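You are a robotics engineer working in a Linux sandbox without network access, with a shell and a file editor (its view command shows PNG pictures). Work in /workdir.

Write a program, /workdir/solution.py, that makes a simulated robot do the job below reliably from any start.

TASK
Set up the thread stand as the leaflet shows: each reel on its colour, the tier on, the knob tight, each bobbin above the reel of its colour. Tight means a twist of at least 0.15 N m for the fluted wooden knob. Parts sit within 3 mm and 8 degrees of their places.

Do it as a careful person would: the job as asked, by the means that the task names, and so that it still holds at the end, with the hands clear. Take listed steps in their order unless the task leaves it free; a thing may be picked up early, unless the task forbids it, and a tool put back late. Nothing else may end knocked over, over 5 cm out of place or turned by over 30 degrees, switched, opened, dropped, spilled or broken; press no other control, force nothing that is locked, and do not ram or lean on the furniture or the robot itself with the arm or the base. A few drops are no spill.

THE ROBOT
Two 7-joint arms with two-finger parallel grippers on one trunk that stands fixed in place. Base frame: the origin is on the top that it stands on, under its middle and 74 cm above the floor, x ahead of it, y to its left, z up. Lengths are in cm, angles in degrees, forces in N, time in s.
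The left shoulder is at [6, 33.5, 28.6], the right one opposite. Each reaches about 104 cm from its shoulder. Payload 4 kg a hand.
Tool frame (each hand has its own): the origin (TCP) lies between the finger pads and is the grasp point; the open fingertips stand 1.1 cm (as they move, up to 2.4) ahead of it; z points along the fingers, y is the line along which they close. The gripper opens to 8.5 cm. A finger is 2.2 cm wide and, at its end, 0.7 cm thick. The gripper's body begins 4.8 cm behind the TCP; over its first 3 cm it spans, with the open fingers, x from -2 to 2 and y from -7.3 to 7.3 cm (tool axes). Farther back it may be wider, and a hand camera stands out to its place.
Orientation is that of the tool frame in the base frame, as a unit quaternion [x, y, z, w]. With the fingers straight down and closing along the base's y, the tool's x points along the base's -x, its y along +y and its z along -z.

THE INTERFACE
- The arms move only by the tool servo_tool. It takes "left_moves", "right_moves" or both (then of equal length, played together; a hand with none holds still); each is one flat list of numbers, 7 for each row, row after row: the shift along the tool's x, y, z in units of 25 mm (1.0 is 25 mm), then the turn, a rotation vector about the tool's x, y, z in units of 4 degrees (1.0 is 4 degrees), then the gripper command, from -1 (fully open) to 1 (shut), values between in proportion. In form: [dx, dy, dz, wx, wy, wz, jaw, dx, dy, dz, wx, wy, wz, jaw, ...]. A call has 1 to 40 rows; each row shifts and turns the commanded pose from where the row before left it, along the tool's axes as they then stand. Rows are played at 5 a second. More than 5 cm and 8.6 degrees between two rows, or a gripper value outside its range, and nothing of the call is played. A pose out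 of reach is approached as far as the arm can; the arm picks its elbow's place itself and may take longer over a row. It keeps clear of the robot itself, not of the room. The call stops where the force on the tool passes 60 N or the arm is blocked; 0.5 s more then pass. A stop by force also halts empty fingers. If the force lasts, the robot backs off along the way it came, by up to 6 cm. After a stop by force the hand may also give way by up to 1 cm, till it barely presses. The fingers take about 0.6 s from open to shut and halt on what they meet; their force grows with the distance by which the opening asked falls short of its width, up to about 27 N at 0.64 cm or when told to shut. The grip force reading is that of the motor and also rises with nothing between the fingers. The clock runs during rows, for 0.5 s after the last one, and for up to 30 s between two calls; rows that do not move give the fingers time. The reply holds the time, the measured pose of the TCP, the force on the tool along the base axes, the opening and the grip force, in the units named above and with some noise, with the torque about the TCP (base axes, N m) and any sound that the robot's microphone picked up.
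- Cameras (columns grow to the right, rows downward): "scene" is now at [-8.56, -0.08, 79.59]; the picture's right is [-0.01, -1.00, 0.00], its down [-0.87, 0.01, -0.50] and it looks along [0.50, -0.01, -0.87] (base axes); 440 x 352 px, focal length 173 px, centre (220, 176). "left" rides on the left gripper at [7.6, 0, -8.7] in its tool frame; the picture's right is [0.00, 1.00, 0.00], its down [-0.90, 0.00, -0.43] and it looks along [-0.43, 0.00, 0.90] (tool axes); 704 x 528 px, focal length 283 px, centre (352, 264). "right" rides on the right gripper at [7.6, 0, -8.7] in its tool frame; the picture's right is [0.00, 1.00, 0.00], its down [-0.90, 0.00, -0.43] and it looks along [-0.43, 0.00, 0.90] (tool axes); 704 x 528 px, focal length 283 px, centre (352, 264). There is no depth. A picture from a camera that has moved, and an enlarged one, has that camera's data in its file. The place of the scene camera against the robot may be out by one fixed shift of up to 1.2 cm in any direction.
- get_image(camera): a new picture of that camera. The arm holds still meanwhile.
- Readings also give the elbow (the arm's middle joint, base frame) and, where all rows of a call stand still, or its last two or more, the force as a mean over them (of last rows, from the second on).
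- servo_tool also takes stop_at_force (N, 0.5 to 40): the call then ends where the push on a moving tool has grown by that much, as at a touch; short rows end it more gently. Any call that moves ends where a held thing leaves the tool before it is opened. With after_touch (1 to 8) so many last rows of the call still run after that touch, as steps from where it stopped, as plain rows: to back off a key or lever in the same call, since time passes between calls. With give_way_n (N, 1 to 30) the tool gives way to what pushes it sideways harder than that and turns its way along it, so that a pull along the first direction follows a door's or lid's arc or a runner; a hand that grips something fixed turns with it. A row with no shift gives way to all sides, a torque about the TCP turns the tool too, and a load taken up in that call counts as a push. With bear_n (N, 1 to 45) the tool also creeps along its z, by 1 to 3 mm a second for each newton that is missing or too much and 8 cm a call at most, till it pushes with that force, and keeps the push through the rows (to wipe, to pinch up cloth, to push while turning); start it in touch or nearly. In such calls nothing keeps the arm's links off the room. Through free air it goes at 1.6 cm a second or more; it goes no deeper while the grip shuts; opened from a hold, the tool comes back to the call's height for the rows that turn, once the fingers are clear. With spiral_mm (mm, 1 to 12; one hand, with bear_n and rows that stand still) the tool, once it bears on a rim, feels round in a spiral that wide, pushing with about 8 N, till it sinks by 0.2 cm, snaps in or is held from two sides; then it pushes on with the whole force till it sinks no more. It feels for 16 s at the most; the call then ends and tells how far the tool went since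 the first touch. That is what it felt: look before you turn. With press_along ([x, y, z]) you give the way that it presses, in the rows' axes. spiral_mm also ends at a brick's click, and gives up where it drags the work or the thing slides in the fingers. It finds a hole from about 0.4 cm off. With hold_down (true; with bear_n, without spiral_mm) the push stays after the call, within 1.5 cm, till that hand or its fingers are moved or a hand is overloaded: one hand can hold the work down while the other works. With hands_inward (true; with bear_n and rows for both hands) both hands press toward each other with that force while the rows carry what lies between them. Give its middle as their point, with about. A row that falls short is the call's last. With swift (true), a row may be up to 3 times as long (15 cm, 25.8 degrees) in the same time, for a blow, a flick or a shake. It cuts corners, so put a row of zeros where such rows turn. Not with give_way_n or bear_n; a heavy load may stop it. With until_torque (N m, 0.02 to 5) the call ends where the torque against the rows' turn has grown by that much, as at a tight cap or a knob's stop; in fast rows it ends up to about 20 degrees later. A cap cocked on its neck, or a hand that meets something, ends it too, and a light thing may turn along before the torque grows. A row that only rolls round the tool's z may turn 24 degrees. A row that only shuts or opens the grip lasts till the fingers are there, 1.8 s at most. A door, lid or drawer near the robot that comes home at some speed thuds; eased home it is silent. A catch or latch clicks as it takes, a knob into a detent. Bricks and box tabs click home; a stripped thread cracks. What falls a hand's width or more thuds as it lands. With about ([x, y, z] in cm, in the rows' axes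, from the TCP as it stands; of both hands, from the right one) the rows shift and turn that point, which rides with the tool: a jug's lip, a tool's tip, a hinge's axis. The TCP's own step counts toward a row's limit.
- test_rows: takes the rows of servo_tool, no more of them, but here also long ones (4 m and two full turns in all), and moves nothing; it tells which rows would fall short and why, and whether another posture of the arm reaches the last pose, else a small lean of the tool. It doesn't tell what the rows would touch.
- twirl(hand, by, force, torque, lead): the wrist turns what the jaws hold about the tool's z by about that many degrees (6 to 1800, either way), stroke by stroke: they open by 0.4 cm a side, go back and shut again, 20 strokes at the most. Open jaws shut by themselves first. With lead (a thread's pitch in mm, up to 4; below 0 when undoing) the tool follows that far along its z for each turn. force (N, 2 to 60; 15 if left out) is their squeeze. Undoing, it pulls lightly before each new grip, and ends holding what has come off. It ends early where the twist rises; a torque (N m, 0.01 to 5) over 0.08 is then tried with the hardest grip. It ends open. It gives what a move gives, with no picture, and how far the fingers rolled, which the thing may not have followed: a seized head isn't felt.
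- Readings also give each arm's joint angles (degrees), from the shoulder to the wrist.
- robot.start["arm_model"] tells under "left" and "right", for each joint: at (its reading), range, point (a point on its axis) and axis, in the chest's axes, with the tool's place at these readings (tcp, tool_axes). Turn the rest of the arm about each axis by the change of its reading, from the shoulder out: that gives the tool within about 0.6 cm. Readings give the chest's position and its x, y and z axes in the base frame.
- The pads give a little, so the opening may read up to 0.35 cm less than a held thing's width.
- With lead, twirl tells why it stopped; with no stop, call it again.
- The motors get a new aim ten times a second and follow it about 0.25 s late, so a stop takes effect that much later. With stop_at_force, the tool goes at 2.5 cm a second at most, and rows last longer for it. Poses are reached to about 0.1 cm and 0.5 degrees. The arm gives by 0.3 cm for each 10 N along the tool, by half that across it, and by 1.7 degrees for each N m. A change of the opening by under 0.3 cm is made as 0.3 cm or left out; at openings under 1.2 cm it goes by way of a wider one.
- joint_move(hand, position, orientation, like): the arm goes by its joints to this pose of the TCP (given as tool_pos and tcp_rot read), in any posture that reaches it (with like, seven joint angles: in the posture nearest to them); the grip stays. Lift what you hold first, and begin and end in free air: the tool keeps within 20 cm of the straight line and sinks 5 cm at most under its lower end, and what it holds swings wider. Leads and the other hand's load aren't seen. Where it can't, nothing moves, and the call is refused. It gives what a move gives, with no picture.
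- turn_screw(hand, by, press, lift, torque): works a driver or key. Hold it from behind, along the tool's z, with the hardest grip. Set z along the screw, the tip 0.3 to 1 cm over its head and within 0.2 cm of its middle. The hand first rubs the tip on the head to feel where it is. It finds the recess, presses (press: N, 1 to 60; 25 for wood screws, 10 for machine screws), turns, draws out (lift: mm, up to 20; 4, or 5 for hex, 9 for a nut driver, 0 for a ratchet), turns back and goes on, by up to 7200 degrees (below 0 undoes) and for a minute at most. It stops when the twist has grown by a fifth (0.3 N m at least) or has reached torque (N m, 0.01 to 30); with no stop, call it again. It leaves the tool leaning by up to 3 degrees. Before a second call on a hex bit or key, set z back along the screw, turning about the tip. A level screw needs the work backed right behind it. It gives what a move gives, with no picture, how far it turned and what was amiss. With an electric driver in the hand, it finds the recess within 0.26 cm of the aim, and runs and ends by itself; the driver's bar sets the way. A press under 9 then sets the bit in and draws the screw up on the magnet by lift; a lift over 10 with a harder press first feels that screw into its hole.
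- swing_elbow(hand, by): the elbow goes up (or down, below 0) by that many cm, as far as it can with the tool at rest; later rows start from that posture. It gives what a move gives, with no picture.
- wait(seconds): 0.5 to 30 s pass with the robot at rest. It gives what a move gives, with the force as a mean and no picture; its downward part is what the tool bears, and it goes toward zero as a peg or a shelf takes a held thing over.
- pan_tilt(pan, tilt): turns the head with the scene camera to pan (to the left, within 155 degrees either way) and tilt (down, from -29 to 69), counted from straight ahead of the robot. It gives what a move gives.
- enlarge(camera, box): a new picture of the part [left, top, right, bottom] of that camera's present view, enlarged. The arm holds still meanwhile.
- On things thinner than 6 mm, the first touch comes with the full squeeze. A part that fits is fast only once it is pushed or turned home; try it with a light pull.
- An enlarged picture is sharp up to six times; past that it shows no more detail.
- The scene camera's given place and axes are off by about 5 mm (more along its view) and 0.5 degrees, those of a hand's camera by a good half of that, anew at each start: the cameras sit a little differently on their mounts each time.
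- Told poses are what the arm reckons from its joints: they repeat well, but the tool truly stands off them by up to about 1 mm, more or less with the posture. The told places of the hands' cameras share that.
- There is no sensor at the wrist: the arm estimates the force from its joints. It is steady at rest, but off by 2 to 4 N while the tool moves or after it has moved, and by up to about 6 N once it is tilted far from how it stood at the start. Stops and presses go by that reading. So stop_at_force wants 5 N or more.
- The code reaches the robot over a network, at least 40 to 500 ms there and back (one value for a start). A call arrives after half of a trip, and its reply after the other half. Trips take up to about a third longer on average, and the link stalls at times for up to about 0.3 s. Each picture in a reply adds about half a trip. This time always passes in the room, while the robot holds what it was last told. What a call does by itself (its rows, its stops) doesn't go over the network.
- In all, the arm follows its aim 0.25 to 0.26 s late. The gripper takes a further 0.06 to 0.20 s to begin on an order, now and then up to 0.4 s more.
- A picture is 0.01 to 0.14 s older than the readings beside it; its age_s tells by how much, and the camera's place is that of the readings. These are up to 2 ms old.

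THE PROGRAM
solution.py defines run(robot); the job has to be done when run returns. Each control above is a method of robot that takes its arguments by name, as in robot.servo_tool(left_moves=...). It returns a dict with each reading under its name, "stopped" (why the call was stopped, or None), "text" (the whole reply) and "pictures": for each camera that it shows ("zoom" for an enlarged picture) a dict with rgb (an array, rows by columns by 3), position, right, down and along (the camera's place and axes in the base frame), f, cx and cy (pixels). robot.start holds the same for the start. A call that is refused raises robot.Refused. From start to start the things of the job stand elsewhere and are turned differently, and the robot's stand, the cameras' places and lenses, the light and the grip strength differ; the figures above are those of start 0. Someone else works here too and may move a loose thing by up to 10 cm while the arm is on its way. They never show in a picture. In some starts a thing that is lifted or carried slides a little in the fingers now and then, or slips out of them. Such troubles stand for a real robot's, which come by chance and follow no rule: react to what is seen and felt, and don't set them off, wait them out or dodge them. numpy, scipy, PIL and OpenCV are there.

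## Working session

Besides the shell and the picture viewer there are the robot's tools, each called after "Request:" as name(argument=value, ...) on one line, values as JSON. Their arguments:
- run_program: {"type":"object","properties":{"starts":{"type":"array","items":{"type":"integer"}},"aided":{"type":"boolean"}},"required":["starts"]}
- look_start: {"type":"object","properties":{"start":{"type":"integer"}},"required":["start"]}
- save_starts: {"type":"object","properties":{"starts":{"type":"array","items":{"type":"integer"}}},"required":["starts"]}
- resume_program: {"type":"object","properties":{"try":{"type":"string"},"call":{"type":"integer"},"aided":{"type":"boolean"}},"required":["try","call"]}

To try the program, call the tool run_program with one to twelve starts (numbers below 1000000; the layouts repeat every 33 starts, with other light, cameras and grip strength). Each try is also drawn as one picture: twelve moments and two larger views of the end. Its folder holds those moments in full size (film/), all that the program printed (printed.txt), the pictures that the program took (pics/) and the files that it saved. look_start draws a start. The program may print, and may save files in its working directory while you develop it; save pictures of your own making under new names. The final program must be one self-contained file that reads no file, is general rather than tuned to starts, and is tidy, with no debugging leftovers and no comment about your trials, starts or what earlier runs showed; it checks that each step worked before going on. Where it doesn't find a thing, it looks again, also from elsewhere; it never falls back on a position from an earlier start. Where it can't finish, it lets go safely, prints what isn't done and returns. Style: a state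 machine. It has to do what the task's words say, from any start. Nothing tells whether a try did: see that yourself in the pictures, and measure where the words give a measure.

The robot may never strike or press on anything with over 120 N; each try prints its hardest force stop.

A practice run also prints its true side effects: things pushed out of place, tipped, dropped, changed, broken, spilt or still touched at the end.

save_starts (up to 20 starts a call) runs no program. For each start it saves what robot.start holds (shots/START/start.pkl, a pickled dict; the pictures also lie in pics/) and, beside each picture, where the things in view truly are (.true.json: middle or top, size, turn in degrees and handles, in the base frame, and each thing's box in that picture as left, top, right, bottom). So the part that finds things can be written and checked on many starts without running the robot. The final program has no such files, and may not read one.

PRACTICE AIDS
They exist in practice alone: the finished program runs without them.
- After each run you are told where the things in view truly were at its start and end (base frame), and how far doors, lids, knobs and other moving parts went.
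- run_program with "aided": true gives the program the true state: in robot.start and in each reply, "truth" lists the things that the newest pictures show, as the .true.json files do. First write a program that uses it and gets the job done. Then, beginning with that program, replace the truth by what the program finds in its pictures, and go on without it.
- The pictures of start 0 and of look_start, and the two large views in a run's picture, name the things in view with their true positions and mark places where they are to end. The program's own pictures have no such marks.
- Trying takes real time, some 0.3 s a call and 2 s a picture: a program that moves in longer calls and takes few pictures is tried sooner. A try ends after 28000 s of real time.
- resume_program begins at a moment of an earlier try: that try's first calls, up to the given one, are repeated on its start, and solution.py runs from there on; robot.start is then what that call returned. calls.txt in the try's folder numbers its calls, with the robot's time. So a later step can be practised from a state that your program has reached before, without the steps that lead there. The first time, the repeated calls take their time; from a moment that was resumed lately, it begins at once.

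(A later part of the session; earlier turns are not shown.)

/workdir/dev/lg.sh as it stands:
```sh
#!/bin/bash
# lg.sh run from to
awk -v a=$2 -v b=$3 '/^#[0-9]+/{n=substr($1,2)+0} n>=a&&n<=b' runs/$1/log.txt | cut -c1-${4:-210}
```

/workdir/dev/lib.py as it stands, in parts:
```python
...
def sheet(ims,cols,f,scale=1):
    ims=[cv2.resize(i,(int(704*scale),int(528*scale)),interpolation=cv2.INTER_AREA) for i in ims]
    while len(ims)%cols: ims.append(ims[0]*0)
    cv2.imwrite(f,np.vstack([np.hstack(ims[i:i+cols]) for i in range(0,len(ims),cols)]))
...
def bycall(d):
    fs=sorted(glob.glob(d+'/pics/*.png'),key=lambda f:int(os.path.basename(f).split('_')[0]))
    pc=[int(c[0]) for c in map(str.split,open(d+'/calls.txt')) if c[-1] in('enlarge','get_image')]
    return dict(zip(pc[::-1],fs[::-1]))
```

View /workdir/v/a.png

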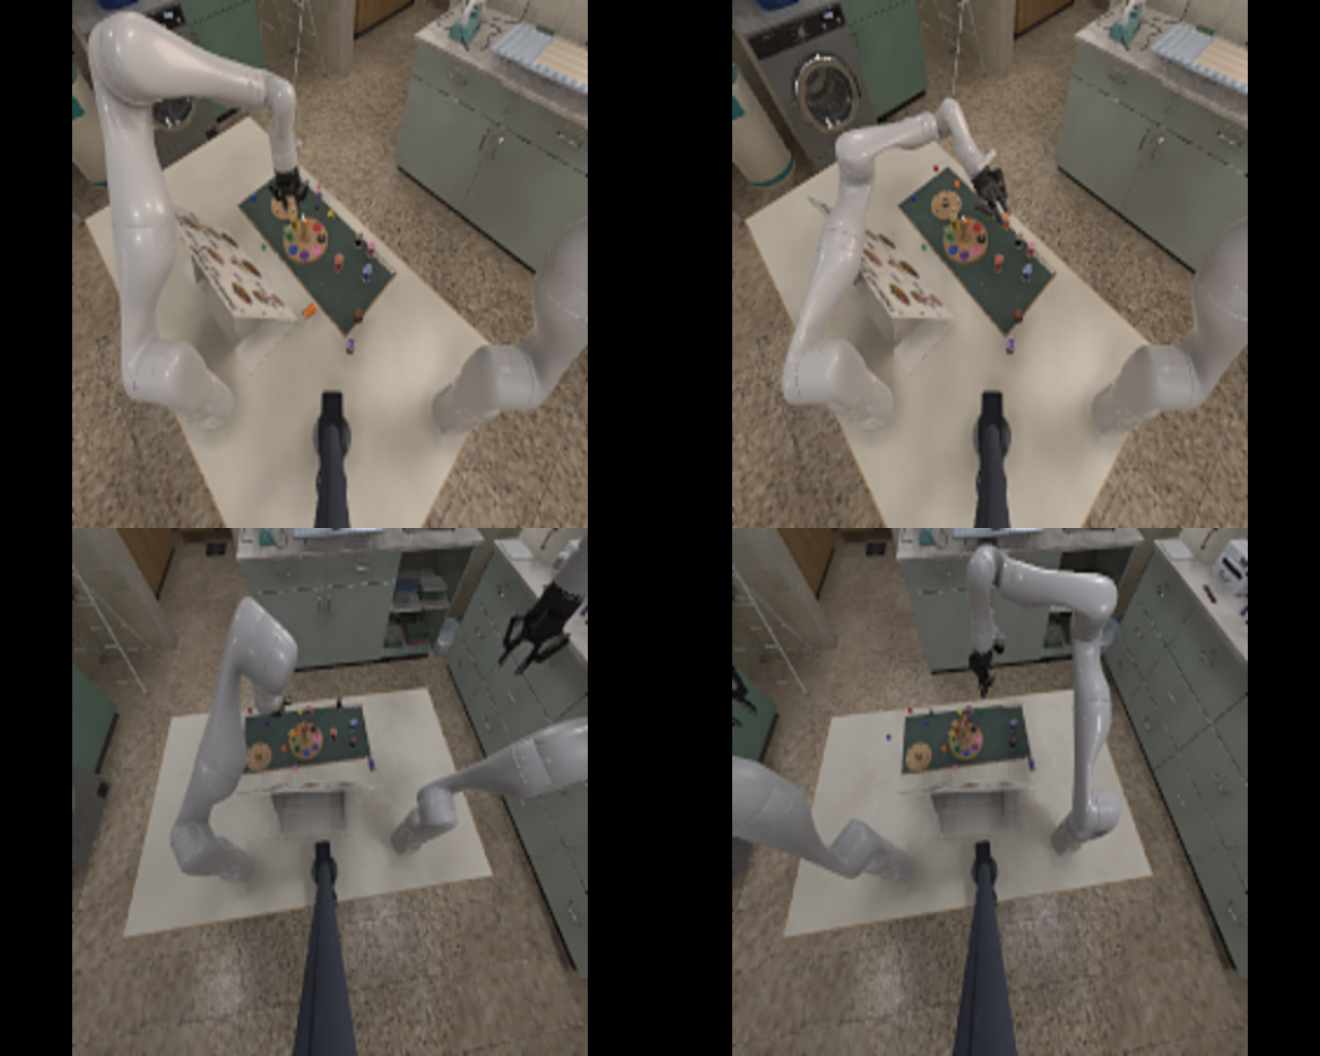

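```bash
cd /workdir && dev/lg.sh 018_start0 358 366; cat > /tmp/a.py <<'EOF'
exec(open('/workdir/dev/lib.py').read())
B=bycall('runs/018_start0');ks=sorted(c for c in B if 362<c<380);print(ks)
ims=[(255*(cv2.imread(B[c])/255.)**.8).astype(np.uint8) for c in ks[:6]]
sheet(ims,3,'v/a.png',.8)
EOF
python /tmp/a.py
```

```text
#363 VERIFY red bobbin
   stand 0.69 [51.79 10.42  1.23] -45.0
   seated 0.91 red [ 0.03 -0.09  0.  ]
#364 APPROACH black bobbin
   grip 4.98 left [-72.  12.   0.] [ 0.17 -0.    2.17] open 3.25 part [64.43 33.3   2.21] lean 80 az 108
#366 SEARCH black bobbin
[364, 366, 368, 370, 372, 374, 376, 378]
```

View /workdir/v/a.png

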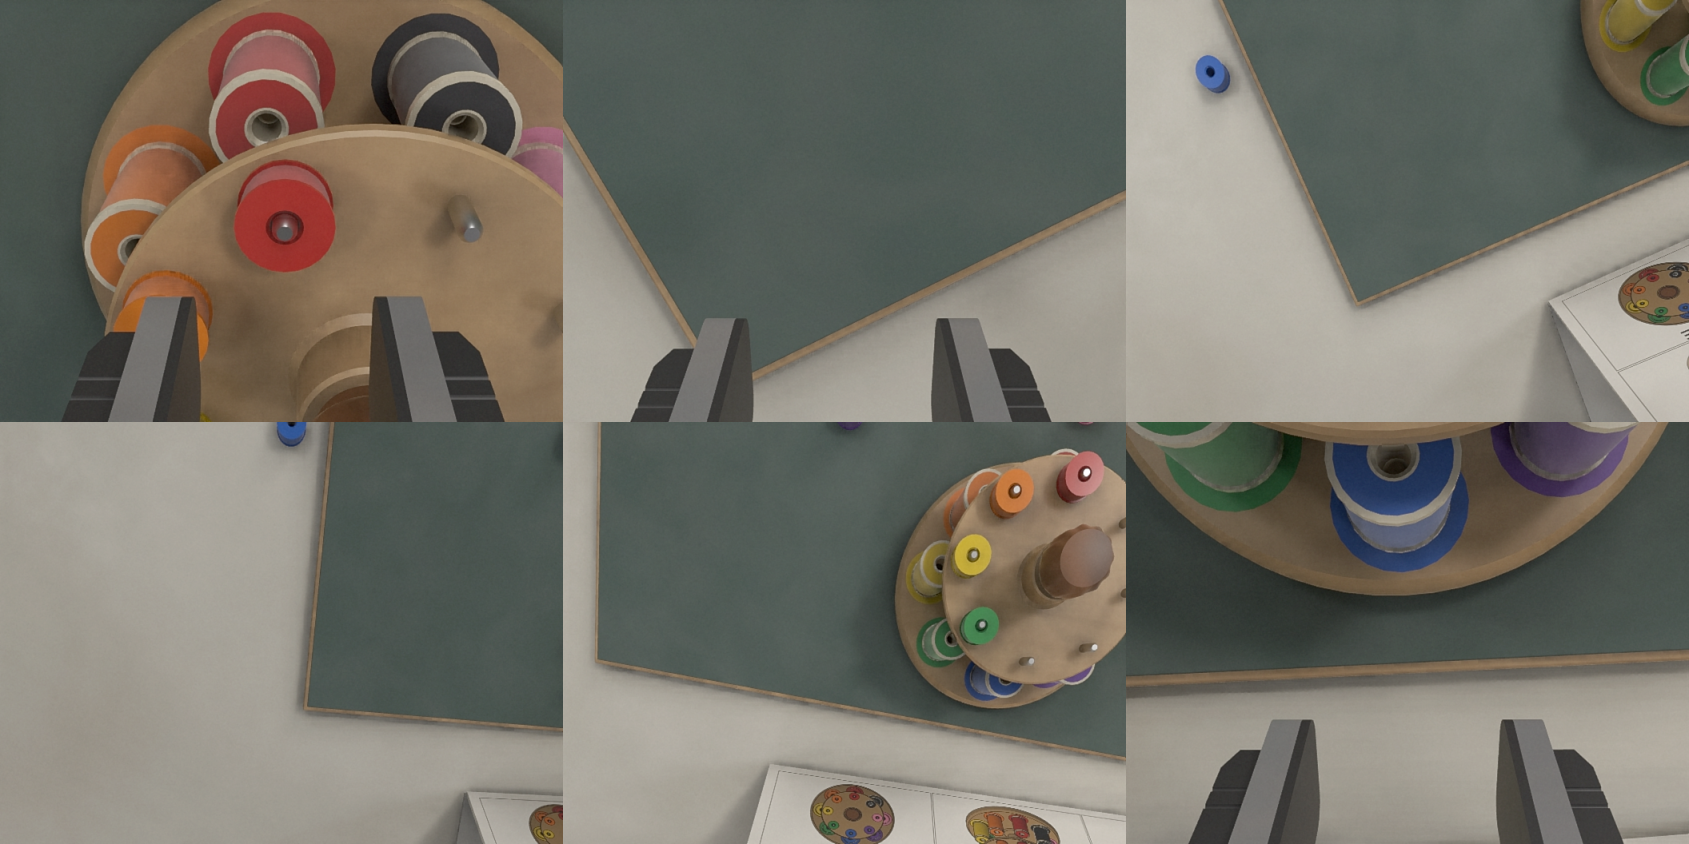

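```bash
cd /workdir && sed -i "s/for k in('reel','bobbin','knob'):/for k in('reel','bobbin'):/; s/^S=\[.*/S=[r for r in R if r['lab']=='F' or r['worst']<.55 or r['n']=='black wound bobbin']/" /tmp/a.py && python /tmp/a.py
```

```text
reel 307 [[0.482 0.523 0.695 0.888]
 [0.043 0.151 0.445 0.845]]
bobbin 213 [[ 0.484  0.562  0.782  0.883]
 [-0.182  0.363  0.714  0.84 ]]
0 0 T green cotton r 0.67 0.52 [ 41.2 -18.8   3.3] 0 [ 77. 157.  91.]
1 0 ? fluted wooden  0.65 0.51 [25.6  2.4  1.6] 90 [84. 57. 40.]
2 0 T yellow cotton  0.72 0.35 [45.3 22.2  1.3] 90 [218. 186.  59.]
3 0 T yellow cotton  0.70 0.18 [45.3 22.2  1.3] 90 [218. 185.  59.]
4 0 T orange cotton  0.70 0.49 [67.6  2.9  2.2] 0 [218. 122.  58.]
5 0 T yellow cotton  0.64 0.48 [45.7 22.2  1.7] 79 [201. 173.  53.]
6 0 ? black wound bo 0.54 -0.25 [64.  33.2  2.2] 82 [58. 69. 65.]
7 0 ? black wound bo 0.55 0.50 [79.  11.7  1. ] 90 [59. 59. 60.]
8 0 F blue cotton re 0.52 -0.08 [81.  28.   1.3] 90 [ 94. 104. 128.]
9 0 F blue cotton re 0.51 -0.10 [81.  28.   1.3] 90 [ 94. 104. 128.]
10 1 T yellow cotton  0.76 0.41 [ 49.9 -31.1   1.3] 90 [197. 169.  58.]
11 1 T purple cotton  0.71 0.52 [ 34.9 -26.1   1.3] 90 [ 98.  70. 131.]
12 1 T purple cotton  0.71 0.52 [ 34.9 -26.1   1.3] 90 [ 98.  70. 131.]
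13 1 T yellow cotton  0.51 0.33 [ 50.  -30.8   1.8] 78 [199. 171.  55.]
14 1 T yellow cotton  0.50 0.31 [ 50.  -30.8   1.8] 78 [199. 171.  55.]
15 1 F blue wound bob 0.49 0.34 [ 52.3 -19.4   1.7] 0 [44. 53. 76.]
16 1 ? black wound bo 0.51 -0.03 [39.7  3.5  2.1] 90 [54. 64. 57.]
17 1 T orange cotton  0.67 0.38 [68.1 15.2  1.3] 90 [238. 132.  66.]
18 1 ? black wound bo 0.65 0.59 [65.7 21.1  0.6] 0 [47. 47. 49.]
19 1 T orange cotton  0.68 0.38 [68.1 15.2  1.3] 90 [239. 133.  65.]
20 1 T orange cotton  0.48 0.06 [68.1 14.8  1.3] 90 [237. 135.  68.]
21 1 T orange cotton  0.52 0.04 [68.1 16.   1.3] 90 [193. 107.  67.]
22 1 F orange cotton  0.48 0.16 [68.1 16.7  1.3] 90 [156. 112.  61.]
23 2 T yellow cotton  0.72 0.48 [ 35.8 -26.9   1.3] 90 [217. 187.  59.]
24 2 T yellow cotton  0.71 0.48 [ 35.8 -26.9   1.3] 90 [217. 187.  59.]
25 2 T yellow cotton  0.71 0.48 [ 35.8 -26.9   1.3] 90 [217. 186.  59.]
26 2 T yellow cotton  0.66 0.40 [ 35.8 -26.8   1.3] 90 [227. 195.  60.]
27 2 ? black wound bo 0.55 -0.13 [41.2 -2.3  2.2] 82 [49. 58. 54.]
28 2 T yellow cotton  0.66 0.40 [ 35.8 -26.8   1.3] 90 [227. 195.  60.]
29 2 ? black wound bo 0.76 0.68 [65.5  1.9  1.7] 0 [40. 39. 40.]
30 2 ? black wound bo 0.55 -0.36 [47.6  2.8  2.1] 90 [46. 54. 50.]
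31 2 ? black wound bo 0.64 -0.03 [39.8 15.8  2.1] 90 [58. 70. 65.]
32 2 ? black wound bo 0.60 -0.28 [39.8 13.   2.1] 90 [64. 74. 70.]
33 2 ? black wound bo 0.50 -0.13 [39.7 -5.2  2.1] 90 [60. 69. 64.]
34 2 ? black wound bo 0.62 -0.29 [39.8 12.9  2.2] 83 [64. 76. 71.]
35 3 T green cotton r 0.79 0.14 [ 67.2 -24.3   1.3] 90 [ 75. 149.  88.]
36 3 T green cotton r 0.79 0.14 [ 67.2 -24.3   1.3] 90 [ 75. 149.  88.]
37 3 T green cotton r 0.78 0.42 [ 67.3 -24.2   1.3] 90 [ 76. 149.  90.]
38 3 T green cotton r 0.79 0.14 [ 67.2 -24.3   1.3] 90 [ 75. 149.  88.]
39 3 T purple cotton  0.53 0.35 [ 43.8 -26.5   2.2] 0 [106.  71. 142.]
40 3 ? black wound bo 0.75 0.57 [58.3 27.3  1.7] 0 [51. 51. 53.]
41 3 ? black wound bo 0.57 -0.21 [43.5  5.2  2.1] 90 [59. 70. 64.]
42 3 ? black wound bo 0.75 0.62 [58.2 27.4  1.7] 0 [44. 43. 44.]
43 3 ? black wound bo 0.71 0.54 [58.2 27.4  1.7] 0 [50. 49. 50.]
44 4 F yellow cotton  0.54 0.49 [40.5  4.7  3.1] 71 [76. 87. 74.]
45 4 F orange wound b 0.56 0.42 [58.  12.3  2.1] 29 [112.  67.  45.]
46 4 ? black wound bo 0.51 -0.09 [39.8 23.5  2.1] 90 [65. 74. 69.]
47 4 ? black wound bo 0.86 0.82 [67.6 35.9  0.6] 0 [43. 42. 44.]
48 4 ? black wound bo 0.63 -0.10 [39.9 45.8  2.1] 90 [61. 73. 68.]
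49 4 ? black wound bo 0.61 -0.28 [39.9 42.7  2.1] 90 [63. 73. 69.]
50 4 ? black wound bo 0.53 -0.16 [40.  46.7  2.1] 90 [62. 73. 69.]
51 4 ? black wound bo 0.59 -0.40 [39.9 43.6  2.1] 90 [64. 74. 69.]
52 5 F yellow cotton  0.50 0.41 [26.7 -0.2  3.4] 60 [240. 202.  80.]
53 5 ? black wound bo 0.66 -0.42 [41.5 13.8  2.1] 90 [69. 78. 72.]
54 5 ? black wound bo 0.75 0.69 [69.6 16.9  1.7] 0 [39. 37. 38.]
55 5 ? black wound bo 0.60 -0.09 [58.4 30.2  2.1] 90 [64. 74. 68.]
56 5 ? black wound bo 0.54 -0.19 [60.5 32.4  2.1] 90 [64. 74. 68.]
57 5 ? black wound bo 0.74 0.64 [69.6 16.9  1.7] 0 [43. 42. 41.]
58 5 ? black wound bo 0.65 -0.59 [42.6 15.3  2.1] 90 [55. 59. 54.]
59 6 ? fluted wooden  0.76 0.53 [27.3 -8.3  2.5] 0 [114.  81.  59.]
60 6 T orange cotton  0.78 0.50 [29.3  7.5  1.3] 90 [177.  95.  44.]
61 6 T orange cotton  0.53 0.15 [29.4  7.6  1.3] 90 [177.  98.  46.]
62 6 ? black wound bo 0.51 -0.04 [ 30.1 -10.6   2.1] 90 [64. 74. 68.]
63 6 ? black wound bo 0.72 0.64 [65.5  6.7  1.7] 0 [44. 43. 43.]
64 6 T orange cotton  0.57 0.24 [29.1  7.3  1.3] 90 [198. 114.  53.]
65 6 ? black wound bo 0.57 -0.00 [43.3  7.4  2.2] 83 [54. 62. 57.]
66 6 ? black wound bo 0.81 0.73 [65.3  6.6  1.7] 0 [41. 40. 41.]
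67 6 T green wound bo 0.64 0.50 [49.5 26.   1. ] 90 [ 73. 143.  83.]
68 6 ? black wound bo 0.77 0.69 [65.3  6.6  1.7] 0 [46. 45. 45.]
69 6 F pink cotton re 0.52 0.11 [75.1  7.4  2.1] 67 [180. 147. 158.]
70 6 F red cotton ree 0.48 0.11 [83.4 25.1  1.3] 90 [171. 130. 119.]
71 6 F red cotton ree 0.50 0.12 [83.1 25.8  1.3] 90 [188. 136. 125.]
72 7 ? black cotton r 0.50 0.10 [ 42.5 -34.9   2.4] 90 [60. 68. 62.]
73 7 ? black cotton r 0.56 -0.31 [ 63.2 -34.8   2.4] 90 [62. 71. 65.]
74 7 ? black wound bo 0.74 0.67 [61.9 -1.8  1.7] 0 [39. 37. 38.]
75 7 ? black wound bo 0.54 -0.19 [ 46.6 -14.4   2.1] 90 [53. 60. 54.]
76 7 ? black wound bo 0.55 -0.25 [39.7 16.3  2.1] 90 [56. 67. 61.]
77 7 ? black wound bo 0.56 -0.22 [39.7 12.3  2.1] 90 [58. 68. 62.]
78 7 ? black wound bo 0.56 -0.16 [39.8 -5.6  2.1] 90 [53. 61. 56.]
79 7 ? black cotton r 0.62 0.17 [47.1  4.4  2.4] 90 [60. 73. 65.]
80 7 ? black wound bo 0.78 0.73 [61.9 -1.8  1.7] 0 [49. 48. 48.]
81 7 ? black wound bo 0.57 -0.21 [39.7 16.8  2.1] 90 [60. 70. 64.]
82 7 ? black wound bo 0.57 -0.26 [39.7 12.9  2.1] 90 [58. 68. 62.]
83 10 T purple cotton  0.67 0.37 [ 36.3 -37.4   1.3] 90 [122.  84. 171.]
84 10 T purple cotton  0.68 0.43 [ 36.3 -37.4   1.3] 90 [121.  84. 171.]
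85 10 T green cotton r 0.69 0.45 [ 67.9 -34.3   1.3] 90 [ 78. 157.  95.]
86 10 T green cotton r 0.68 0.45 [ 67.9 -34.3   1.3] 90 [ 78. 157.  95.]
87 10 T green cotton r 0.69 0.45 [ 67.9 -34.3   1.3] 90 [ 78. 157.  95.]
88 10 T green cotton r 0.65 0.39 [ 67.9 -34.3   1.3] 90 [ 72. 145.  86.]
89 10 ? black wound bo 0.79 0.72 [61.9 -2.6  1.7] 0 [42. 40. 42.]
90 10 T pink wound bob 0.53 0.06 [ 67.8 -11.1   1. ] 90 [220. 136. 173.]
91 10 ? black wound bo 0.50 -0.21 [ 46.2 -14.4   2.1] 90 [60. 69. 65.]
92 10 ? black wound bo 0.56 -0.12 [ 46.9 -14.6   2.1] 90 [61. 69. 65.]
93 10 ? black wound bo 0.70 0.53 [61.9 -2.6  1.7] 0 [44. 43. 45.]
94 10 ? black wound bo 0.51 -0.22 [47.7 23.9  2.1] 90 [63. 74. 68.]
95 16 T purple cotton  0.73 0.45 [ 36.2 -19.2   1.3] 90 [110.  78. 146.]
96 16 T purple cotton  0.72 0.51 [ 36.2 -19.2   1.3] 90 [109.  78. 144.]
97 16 ? black cotton r 0.52 0.51 [ 40.2 -11.    3.2] 68 [68. 77. 69.]
98 16 T green cotton r 0.67 0.31 [ 68.8 -15.3   1.3] 90 [ 68. 127.  77.]
99 16 F red wound bobb 0.56 -0.27 [51.2 -6.5  2.1] 90 [101.  52.  50.]
100 16 T yellow wound b 0.67 -0.18 [36.9 11.3  1.1] 82 [212. 181.  62.]
101 16 ? black cotton r 0.51 -0.05 [53.8 -0.1  2.4] 90 [66. 74. 69.]
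102 16 T green cotton r 0.67 0.38 [ 68.8 -15.4   1.3] 90 [ 89. 165. 101.]
103 16 T green cotton r 0.67 0.47 [ 68.9 -15.5   1.3] 90 [ 88. 164. 101.]
104 16 ? black wound bo 0.55 -0.42 [46.3  0.9  2.1] 90 [68. 73. 68.]
105 16 T yellow wound b 0.66 0.37 [37.  11.3  1. ] 90 [207. 176.  61.]
106 16 ? black wound bo 0.78 0.70 [64.7 33.7  1.7] 0 [60. 59. 60.]
107 16 ? black wound bo 0.80 0.74 [64.6 33.7  1.7] 0 [47. 46. 47.]
108 16 F blue cotton re 0.51 0.42 [59.  42.8  2.2] 0 [112. 121. 175.]
109 18 ? black cotton r 0.79 0.27 [ 30.5 -26.6   1.3] 90 [69. 68. 69.]
110 18 ? black cotton r 0.79 0.27 [ 30.5 -26.6   1.3] 90 [69. 68. 69.]
111 18 ? black cotton r 0.79 0.27 [ 30.5 -26.6   1.3] 90 [69. 68. 69.]
112 18 T pink cotton re 0.65 0.52 [ 32.5 -38.7   1.3] 90 [233. 146. 175.]
113 18 T pink cotton re 0.55 0.21 [ 32.2 -38.7   1.3] 90 [236. 149. 177.]
114 18 F orange cotton  0.53 0.44 [ 45.9 -27.1   3.3] 61 [209. 113.  52.]
115 18 ? black wound bo 0.84 0.79 [ 53.8 -31.7   1.7] 0 [38. 38. 39.]
116 18 ? black wound bo 0.50 -0.52 [ 68.2 -25.7   2.1] 90 [48. 53. 47.]
117 18 F green cotton r 0.48 0.35 [ 56.9 -34.    2.1] 68 [ 72. 133.  84.]
118 18 ? black cotton r 0.74 0.25 [ 30.6 -26.5   1.3] 90 [53. 53. 54.]
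119 18 ? black cotton r 0.74 0.25 [ 30.6 -26.5   1.3] 90 [53. 53. 54.]
120 18 ? black cotton r 0.56 0.20 [ 30.6 -25.9   1.3] 90 [60. 60. 60.]
121 18 T purple cotton  0.76 0.53 [36.3 -6.7  1.3] 90 [101.  69. 138.]
122 18 ? black wound bo 0.64 -0.34 [66.9 -9.9  2.2] 80 [53. 63. 58.]
123 18 ? black wound bo 0.83 0.77 [ 53.9 -31.7   1.7] 0 [41. 40. 41.]
124 18 ? black wound bo 0.49 -0.50 [66.5 -9.8  2.1] 90 [52. 61. 56.]
125 22 ? black cotton r 0.69 0.44 [19.8 -2.   1.3] 90 [46. 45. 45.]
126 22 F orange wound b 0.51 0.31 [ 33.  -16.    1.8] 9 [105.  66.  44.]
127 22 ? black cotton r 0.64 0.31 [19.8 -2.1  1.3] 90 [52. 52. 54.]
128 22 T yellow cotton  0.70 0.46 [34.4 12.9  1.3] 90 [209. 180.  58.]
129 22 ? black wound bo 0.74 0.63 [44.1 11.8  1.7] 0 [41. 39. 40.]
130 22 T blue wound bob 0.56 0.22 [78.3 11.5  1. ] 90 [ 68. 103. 175.]
131 22 ? black wound bo 0.69 0.54 [44.1 11.8  1.7] 0 [47. 45. 46.]
132 22 T yellow cotton  0.72 0.48 [34.4 12.9  1.3] 90 [195. 168.  52.]
133 22 ? black wound bo 0.57 -0.27 [47.6 20.3  2.1] 90 [62. 71. 65.]
134 22 ? black wound bo 0.56 -0.01 [52.9 25.6  2.2] 81 [61. 72. 66.]
135 22 ? black wound bo 0.78 0.76 [44.1 11.9  1.7] 0 [34. 33. 35.]
136 22 T yellow cotton  0.72 0.48 [34.4 12.9  1.3] 90 [195. 168.  52.]
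137 22 ? black cotton r 0.49 -0.03 [52.5  7.8  2.8] 80 [63. 76. 70.]
138 22 T blue wound bob 0.56 0.36 [78.4 11.5  1. ] 90 [ 69. 100. 175.]
139 26 T purple cotton  0.74 0.47 [ 40.  -41.3   1.3] 90 [102.  73. 132.]
140 26 T green cotton r 0.81 0.44 [ 63.7 -39.7   1.3] 90 [ 55. 111.  64.]
141 26 T green cotton r 0.81 0.44 [ 63.7 -39.7   1.3] 90 [ 55. 111.  64.]
142 26 T purple cotton  0.74 0.47 [ 40.  -41.3   1.3] 90 [102.  73. 132.]
143 26 ? black wound bo 0.50 -0.04 [ 51.4 -36.2   2.1] 90 [61. 71. 65.]
144 26 ? black wound bo 0.50 0.02 [ 52.8 -36.2   2.1] 90 [61. 71. 66.]
145 26 T green cotton r 0.72 0.50 [ 63.9 -39.7   1.3] 90 [ 76. 139.  87.]
146 26 T green cotton r 0.51 0.42 [ 63.9 -39.3   1.3] 90 [ 75. 138.  86.]
147 26 T green cotton r 0.52 0.34 [ 63.4 -39.7   1.3] 90 [ 77. 140.  87.]
148 26 ? black wound bo 0.50 -0.52 [ 52.3 -14.    2.1] 90 [54. 59. 53.]
149 26 T orange cotton  0.74 0.47 [ 68.2 -22.9   1.3] 90 [214. 122.  60.]
150 26 T orange cotton  0.73 0.46 [ 68.2 -22.9   1.3] 90 [217. 124.  61.]
151 26 F orange cotton  0.53 0.09 [ 68.2 -24.2   1.6] 83 [186. 142. 126.]
152 26 ? black wound bo 0.49 -0.21 [39.8 12.2  2.1] 90 [64. 73. 67.]
153 26 ? black wound bo 0.72 0.66 [45.5  5.7  1.7] 0 [35. 33. 34.]
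154 26 ? black wound bo 0.73 0.61 [45.5  5.6  1.7] 0 [42. 40. 41.]
155 26 ? black wound bo 0.72 -0.29 [39.8 14.5  2.1] 90 [61. 69. 64.]
156 27 ? black wound bo 0.76 0.67 [ 80.9 -36.6   1.1] 39 [38. 36. 36.]
157 27 T pink wound bob 0.54 0.33 [ 67.2 -37.4   1. ] 90 [200. 124. 147.]
158 27 T purple wound b 0.48 0.42 [ 68.5 -31.1   1.7] 0 [67. 47. 88.]
159 27 T pink wound bob 0.49 0.36 [ 67.2 -37.5   1. ] 90 [193. 120. 142.]
160 27 ? black wound bo 0.54 -0.57 [ 65.5 -27.6   2.2] 81 [43. 49. 43.]
161 27 ? black wound bo 0.56 -0.19 [ 55.5 -17.    2.1] 90 [57. 64. 58.]
162 27 ? black wound bo 0.58 -0.25 [ 56.  -15.4   2.2] 83 [58. 66. 60.]
163 30 T green cotton r 0.76 0.54 [ 57.4 -20.8   1.3] 90 [ 73. 146.  87.]
164 30 ? black cotton r 0.71 0.31 [35.3 -8.5  1.3] 90 [51. 50. 51.]
165 30 ? black cotton r 0.70 0.34 [35.3 -8.5  1.3] 90 [52. 51. 52.]
166 30 T green cotton r 0.53 0.05 [ 57.4 -20.2   1.9] 72 [ 70. 142.  84.]
167 30 ? black cotton r 0.52 0.29 [35.3 -8.6  1.3] 90 [50. 49. 50.]
168 30 T green cotton r 0.85 0.50 [ 57.5 -20.9   1.3] 90 [ 67. 126.  75.]
169 30 T green cotton r 0.53 0.37 [ 57.5 -20.7   1.7] 80 [ 67. 127.  75.]
170 30 T green cotton r 0.48 0.31 [ 57.5 -20.5   1.9] 75 [ 67. 126.  75.]
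171 30 ? black cotton r 0.63 0.35 [35.3 -8.5  1.3] 90 [49. 47. 47.]
172 30 ? black cotton r 0.58 0.22 [35.3 -8.2  1.3] 90 [52. 50. 51.]
173 30 ? black cotton r 0.63 0.35 [35.3 -8.5  1.3] 90 [49. 47. 47.]
174 30 ? black wound bo 0.52 -0.50 [56.8 18.   2.1] 90 [58. 64. 59.]
175 30 ? black wound bo 0.62 -0.31 [39.6 28.2  2.1] 90 [66. 77. 71.]
176 30 ? black wound bo 0.87 0.84 [68.4 36.3  0.6] 0 [59. 59. 61.]
177 30 ? black wound bo 0.54 -0.33 [44.2 25.   2.1] 90 [64. 74. 69.]
178 30 F pink cotton re 0.49 0.34 [62.5 27.1  3.3] 0 [117.  90.  99.]
179 30 ? black wound bo 0.77 0.73 [68.5 36.3  0.7] 7 [51. 50. 50.]
180 0 ? black cotton r 0.52 -0.08 [28.2 -6.6  2.4] 90 [53. 63. 60.]
181 0 ? fluted wooden  0.63 0.41 [25.6  2.4  1.6] 90 [85. 60. 43.]
182 0 T yellow cotton  0.83 0.45 [45.6 22.4  1.3] 90 [213. 182.  57.]
183 0 ? fluted wooden  0.63 0.54 [25.5  2.4  1.6] 90 [84. 59. 41.]
184 0 T orange cotton  0.72 0.54 [67.6  2.9  2.2] 0 [204. 114.  54.]
185 0 T yellow cotton  0.75 0.53 [45.4 22.5  1.3] 90 [211. 183.  57.]
186 0 T yellow cotton  0.76 0.54 [45.4 22.5  1.3] 90 [205. 177.  54.]
187 0 ? black wound bo 0.53 -0.21 [63.8 33.   2.2] 83 [62. 73. 68.]
```

```bash
cd /workdir && wc -l src/* && cat src/00_head.py src/10_geometry.py src/20_shapes.py
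```

```text
   14 src/00_head.py
  100 src/10_geometry.py
  230 src/20_shapes.py
  215 src/30_vision.py
   70 src/40_body.py
  141 src/45_scene.py
  198 src/50_arm.py
  244 src/55_finding.py
  234 src/60_planning.py
  200 src/65_crew.py
  321 src/70_job.py
 1967 total
"""Sets up the thread stand: reels, tier, knob and bobbins, in the leaflet's order.

Lengths are in cm, angles in degrees, places in the robot's base frame.
"""
import collections
import copy
import enum
import functools
import itertools
from dataclasses import dataclass, field

import cv2
import numpy as np
from scipy.spatial.transform import Rotation
# ------------------------------------------------------------------ geometry

UP = np.array([0., 0., 1.])


def first(entry):
    return entry[0]


def unit(v):
    return v / (np.linalg.norm(v, axis=-1, keepdims=True) + 1e-12)


def wrap(angle, period=360.):
    return (angle + period / 2) % period - period / 2


def bearing(v):
    return float(np.degrees(np.arctan2(v[1], v[0])))


def between(a, b):
    """The angle between two directions."""
    return float(np.degrees(np.arccos(np.clip(unit(a) @ unit(b), -1, 1))))


def towards(azimuth, lean=90.):
    """The direction that leans from straight up to that azimuth."""
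    a, t = np.radians([azimuth, lean])
    return np.array([np.cos(a) * np.sin(t), np.sin(a) * np.sin(t), np.cos(t)])


def turn(axis, angle):
    return Rotation.from_rotvec(np.radians(angle) * unit(np.asarray(axis, float))).as_matrix()


def swing(a, b):
    """The shortest turn that takes direction a to direction b."""
    axis = np.cross(a, b)
    return turn(axis if np.linalg.norm(axis) > 1e-6 else [1, 0, 0], between(a, b))


def frame(heading, tilt=0., roll=0.):
    """Tool axes: fingers down and the camera on the heading's side; a tilt lifts the camera."""
    return Rotation.from_euler('ZYX', [heading, -tilt, 180 + roll], degrees=True).as_matrix()


def frame_angles(R):
    heading, pitch, roll = Rotation.from_matrix(R).as_euler('ZYX', degrees=True)
    return np.array([heading, -pitch, wrap(roll - 180)])


def grid(xs, ys=(0.,), zs=(0.,)):
    return np.array(np.meshgrid(xs, ys, zs, indexing='ij'), float).reshape(3, -1).T


def span(reach, step):
    count = int(np.ceil(reach / step))
    return np.arange(-count, count + 1) * step


class Pose:
    def __init__(self, p=(0, 0, 0), R=np.eye(3)):
        self.p = np.array(p, float)
        self.R = R

    def __matmul__(self, other):
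        return Pose(self.apply(other.p), self.R @ other.R)

    def apply(self, points):
        return np.asarray(points, float) @ self.R.T + self.p

    def local(self, points):
        return (np.asarray(points, float) - self.p) @ self.R

    def inverse(self):
        return Pose(-self.p @ self.R, self.R.T)

    def shifted(self, shift):
        return Pose(self.p + shift, self.R)

    def turned(self, R):
        return Pose(self.p, R @ self.R)

    def gap(self, other):
        """Distance and angle to another pose."""
        angle = Rotation.from_matrix(self.R.T @ other.R).magnitude()
        return np.linalg.norm(other.p - self.p), np.degrees(angle)

    @property
    def axis(self):
        return self.R[:, 2]

    @property
    def yaw(self):
        return bearing(self.R[:, 0])

    @property
    def lean(self):
        return between(self.axis, UP)
# -------------------------------------------------------------------- shapes

PROBE_STEPS = np.array([.06, .15, .3, .5, .8, 1.2, 1.7, 2.3, 3., 3.8, 4.7, 5.7, 6.8, 8., 9.5, 11.])


class Shape:
    """A rigid thing: the edges that show in a picture and the turned solids that hide them."""

    def __init__(self, name, radius=0., bottom=0., top=0., spacing=.25):
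        self.name, self.radius, self.bottom, self.top = name, radius, bottom, top
        self.spacing = spacing
        self.points, self.tangents = np.zeros((0, 3)), np.zeros((0, 3))
        self.smooth, self.side = np.zeros(0, bool), np.zeros(0)
        self.flanks, self.solids = [], []
        self.skin, self.normals = np.zeros((0, 3)), np.zeros((0, 3))

    def add(self, points, tangents, smooth=False, side=0):
        """A smooth edge shows only as part of the outline; one with a side only from above (1) or below (-1)."""
        self.points = np.vstack([self.points, points])
        self.tangents = np.vstack([self.tangents, tangents])
        self.smooth = np.append(self.smooth, np.full(len(points), smooth))
        self.side = np.append(self.side, np.full(len(points), side))

    def ring(self, r, z, at=(0, 0), **kind):
        out = circle(1., 0., int(np.clip(2 * np.pi * r / self.spacing, 6, 96)))
        self.add(out * r + [at[0], at[1], z], np.cross(UP, out), **kind)

    def line(self, a, b, spacing=None):
        a, b = np.array(a, float), np.array(b, float)
        count = int(np.ceil(np.linalg.norm(b - a) / (spacing or self.spacing)))
        share = (np.arange(count)[:, None] + .5) / count
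        self.add(a + share * (b - a), np.tile(unit(b - a), (count, 1)))

    def loop(self, corners, spacing=None):
        for a, b in zip(corners, np.roll(corners, 1, axis=0)):
            self.line(a, b, spacing)

    def flank(self, r0, z0, r1, z1, at=(0, 0)):
        """A cone or cylinder, which shows by its two outlines."""
        count = int(np.ceil(np.hypot(r1 - r0, z1 - z0) / self.spacing))
        for share in (np.arange(count) + .5) / count:
            self.flanks.append((at[0], at[1], z0 + share * (z1 - z0), r0 + share * (r1 - r0),
                                (r1 - r0) / (z1 - z0)))

    def solid(self, profile, at=(0, 0), bore=0.):
        self.solids.append((np.array(at[:2], float), np.array(profile, float), bore))

    def paint(self, end_radius, side_radius, heights):
        """Points at which the colour is read: a ring on each end, and rings round the side."""
        out = circle(1., 0., 20)
        self.skin = np.vstack([out * end_radius + z * UP for z in (self.bottom, self.top)]
                              + [out * side_radius + z * UP for z in heights])
        self.normals = np.vstack([np.tile(end * UP, (20, 1)) for end in (-1, 1)] + [out] * len(heights))

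    def include(self, other, at, edges):
        """Takes in another shape that stands upright at that place, with or without its edges."""
        for centre, profile, bore in other.solids:
            self.solid(profile + [0, at[2]], centre + at[:2], bore)
        if edges:
            self.add(other.points + at, other.tangents)
            self.flanks += [np.add(flank, [*at, 0, 0]) for flank in other.flanks]

    def body(self):
        """Points on the outside of the shape's main solid."""
        r, z = self.solids[0][1].T
        rings = [(r[0] * share, z[0]) for share in np.arange(0, 1, 1.2 / r[0])]
        rings += [(np.interp(height, z, r), height) for height in np.linspace(z[0], z[-1], 5)]
        return np.vstack([circle(radius, height, max(1, int(9 * radius))) for radius, height in rings])

    def visible(self, points, eye):
        steps = PROBE_STEPS[PROBE_STEPS < 3 * self.radius]
        probes = points[:, None] + steps[:, None] * unit(eye - points)[:, None]
        hidden = np.zeros(len(points), bool)
        for at, profile, bore in self.solids:
            outside = np.interp(probes[..., 2], profile[:, 1], profile[:, 0], left=0, right=0)
            r = np.hypot(probes[..., 0] - at[0], probes[..., 1] - at[1])
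            hidden |= ((bore <= r) & (r < outside - .015)).any(1)
        return ~hidden

    def edges(self, eye):
        """Points and tangents of the edges seen from eye, all in the shape's own frame."""
        marked = self.side * (eye[2] - self.points[:, 2]) >= 0
        marked[self.smooth] = self.visible(self.points[self.smooth], 2 * self.points[self.smooth] - eye)
        points, tangents = [self.points[marked]], [self.tangents[marked]]
        if self.flanks:
            x, y, z, r, slope = np.array(self.flanks).T
            cosine = (r + slope * (eye[2] - z)) / (np.hypot(eye[0] - x, eye[1] - y) + 1e-9)
            for side in (-1, 1):
                a = np.arctan2(eye[1] - y, eye[0] - x) + side * np.arccos(np.clip(cosine, -1, 1))
                c, s, shown = np.cos(a), np.sin(a), abs(cosine) < .9
                points.append(np.stack([x + r * c, y + r * s, z], 1)[shown])
                tangents.append(np.stack([slope * c, slope * s, np.ones(len(c))], 1)[shown])
        points, tangents = np.vstack(points), np.vstack(tangents)
        shown = self.visible(points, eye)
        return points[shown], tangents[shown]

    def drop(self, axis):
        """How far the lowest point lies under the origin when the shape's axis points that way."""
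        r, z = self.solids[0][1].T
        return float(np.max(r * np.hypot(axis[0], axis[1]) - z * axis[2]))


def circle(r, z, count):
    a = np.arange(count) * 2 * np.pi / count
    return np.stack([r * np.cos(a), r * np.sin(a), np.full(count, z)], 1)


def square(half_x, half_y, z):
    return np.array([[half_x, half_y, z], [-half_x, half_y, z], [-half_x, -half_y, z], [half_x, -half_y, z]])


def make_reel():
    shape = Shape('reel', 1.35, -2.2, 2.2, .2)
    shape.solid([(1.34, -2.2), (1.34, -1.88), (1.295, -1.87), (1.295, 1.87), (1.34, 1.88), (1.34, 2.2)])
    shape.flank(1.3, -1.8, 1.3, 1.8)
    for end in (-1, 1):
        for r in 1.345, 1.187, .522:
            shape.ring(r, end * 2.2)
        shape.ring(1.345, end * 1.88, side=end)
        shape.ring(1.3, end * 1.87, side=-end)
    shape.paint(.85, 1.3, (-1.2, -.4, .4, 1.2))
    return shape


def make_bobbin():
    shape = Shape('bobbin', 1.029, -.582, .582, .2)
    shape.solid([(1.025, -.582), (1.025, -.482), (.942, -.47), (.942, .47), (1.025, .482), (1.025, .582)], bore=.385)
    shape.flank(.942, -.45, .942, .45)
    for end in (-1, 1):
        shape.ring(1.029, end * .582)
        shape.ring(.302, end * .5, side=end)
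        shape.ring(.942, end * .482, side=-end)
        shape.ring(.385, end * .582, side=end)
    shape.paint(.68, .94, (-.2, .2))
    return shape


def make_knob():
    shape = Shape('knob', 1.66, -1.4, 1.4)
    profile = [(1.2, -1.4), (1.2, -1.), (1.6, -.44), (1.6, .86), (1.3, 1.4)]
    shape.solid(profile)
    for a, b in zip(profile, profile[1:]):
        shape.flank(*a, *b)
    for r, z in (1.195, -1.4), (.33, -1.4), (1.3, 1.4):
        shape.ring(r, z)
    for r, z in profile[2:4]:
        shape.ring(r - .01, z, smooth=True)
    shape.paint(.8, 1.6, (-.1, .5))
    return shape


BASE_TOP, PEG_TOP, SHOULDER, SPIGOT_TOP, STUD_TOP = 1.6, 5., 7.5, 9.63, 11.3
TIER_DISC, PIN_TOP, HUB_TOP, HUB_RADIUS = .8, 2., 2.5, 1.6
PEGS, PINS = circle(6., 0., 8), circle(4.9, 0., 8)


def make_base():
    shape = Shape('base', 8.3, 0., STUD_TOP, .4)
    shape.solid([(8.3, 0), (8.3, 1.17), (8., BASE_TOP), (1.2, BASE_TOP + .01), (1.2, 6.5), (1.5, SHOULDER),
                 (.6, SHOULDER + .01), (.6, SPIGOT_TOP), (.28, SPIGOT_TOP + .01), (.28, STUD_TOP - .1)])
    shape.ring(8.3, 1.17)
    shape.ring(1.5, SHOULDER)
    shape.flank(.3, SPIGOT_TOP + .2, .3, STUD_TOP - .2)
    for peg in PEGS:
        shape.ring(1.785, BASE_TOP + .01, peg)
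        shape.flank(.3, BASE_TOP + .3, .3, PEG_TOP - .5, peg)
    return shape


def make_hole():
    shape = Shape('hole')
    shape.loop(square(.62, .62, HUB_TOP), .12)
    return shape


def make_tier():
    shape = Shape('tier', 6.2, 0., HUB_TOP, .3)
    shape.solid([(6.2, 0), (6.2, .58), (6., TIER_DISC), (HUB_RADIUS, TIER_DISC + .01),
                 (HUB_RADIUS, HUB_TOP - .1), (1.5, HUB_TOP)])
    shape.ring(6.2, .58)
    shape.ring(1.5, HUB_TOP)
    shape.include(make_hole(), np.zeros(3), edges=True)
    for pin in PINS:
        shape.flank(.25, TIER_DISC + .1, .25, PIN_TOP - .15, pin)
        shape.ring(.16, PIN_TOP, pin)
    return shape


MAT_HALF, MAT_TOP, MAT_PEG = np.array([30.85, 13.4]), 1.1, np.array([-15.1, 8.35, 1.1])
SHEET_HALF, SHEET_FOOT, SHEET_LENGTH, SHEET_SLOPE = 21., .5, 30., towards(90, 30)


def make_mat():
    shape = Shape('mat')
    shape.loop(square(*(MAT_HALF - .19), MAT_TOP), .8)
    return shape


def on_sheet(x, up):
    return np.array([x, 0, SHEET_FOOT]) + up * SHEET_SLOPE


def make_leaflet():
    """The sheet leans back along its y; it shows by its outline and its grid of lines."""
    shape = Shape('leaflet', spacing=1.2)
    shape.loop([on_sheet(-SHEET_HALF, 0), on_sheet(SHEET_HALF, 0),
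                on_sheet(SHEET_HALF, SHEET_LENGTH), on_sheet(-SHEET_HALF, SHEET_LENGTH)], 2.4)
    for x in np.linspace(-20.15, 20.15, 4):
        shape.line(on_sheet(x, .8), on_sheet(x, 27))
    for up in np.linspace(.8, 27, 4):
        shape.line(on_sheet(-20.15, up), on_sheet(20.15, up))
    return shape


REEL, BOBBIN, KNOB, BASE, TIER = make_reel(), make_bobbin(), make_knob(), make_base(), make_tier()
HOLE, MAT, LEAFLET = make_hole(), make_mat(), make_leaflet()


def hull(shape, pose, margin=0.):
    heights = shape.bottom - margin, shape.top + margin
    return pose.apply(np.vstack([circle(shape.radius + margin, z, 16) for z in heights]))


def bodies(shape, pose, margin=.1):
    """Convex bodies that cover the shape: the base and the tier are a disc with a stem."""
    layers = {BASE: ((BASE.radius, 0, BASE_TOP), (1.5, 0, SPIGOT_TOP), (.3, 0, STUD_TOP)),
              TIER: ((TIER.radius, 0, TIER_DISC), (5.2, 0, PIN_TOP), (HUB_RADIUS, 0, HUB_TOP))}
    return [pose.apply(np.vstack([circle(radius + margin, z, 24) for z in heights]))
            for radius, *heights in layers.get(shape, [(shape.radius, shape.bottom, shape.top)])]
```

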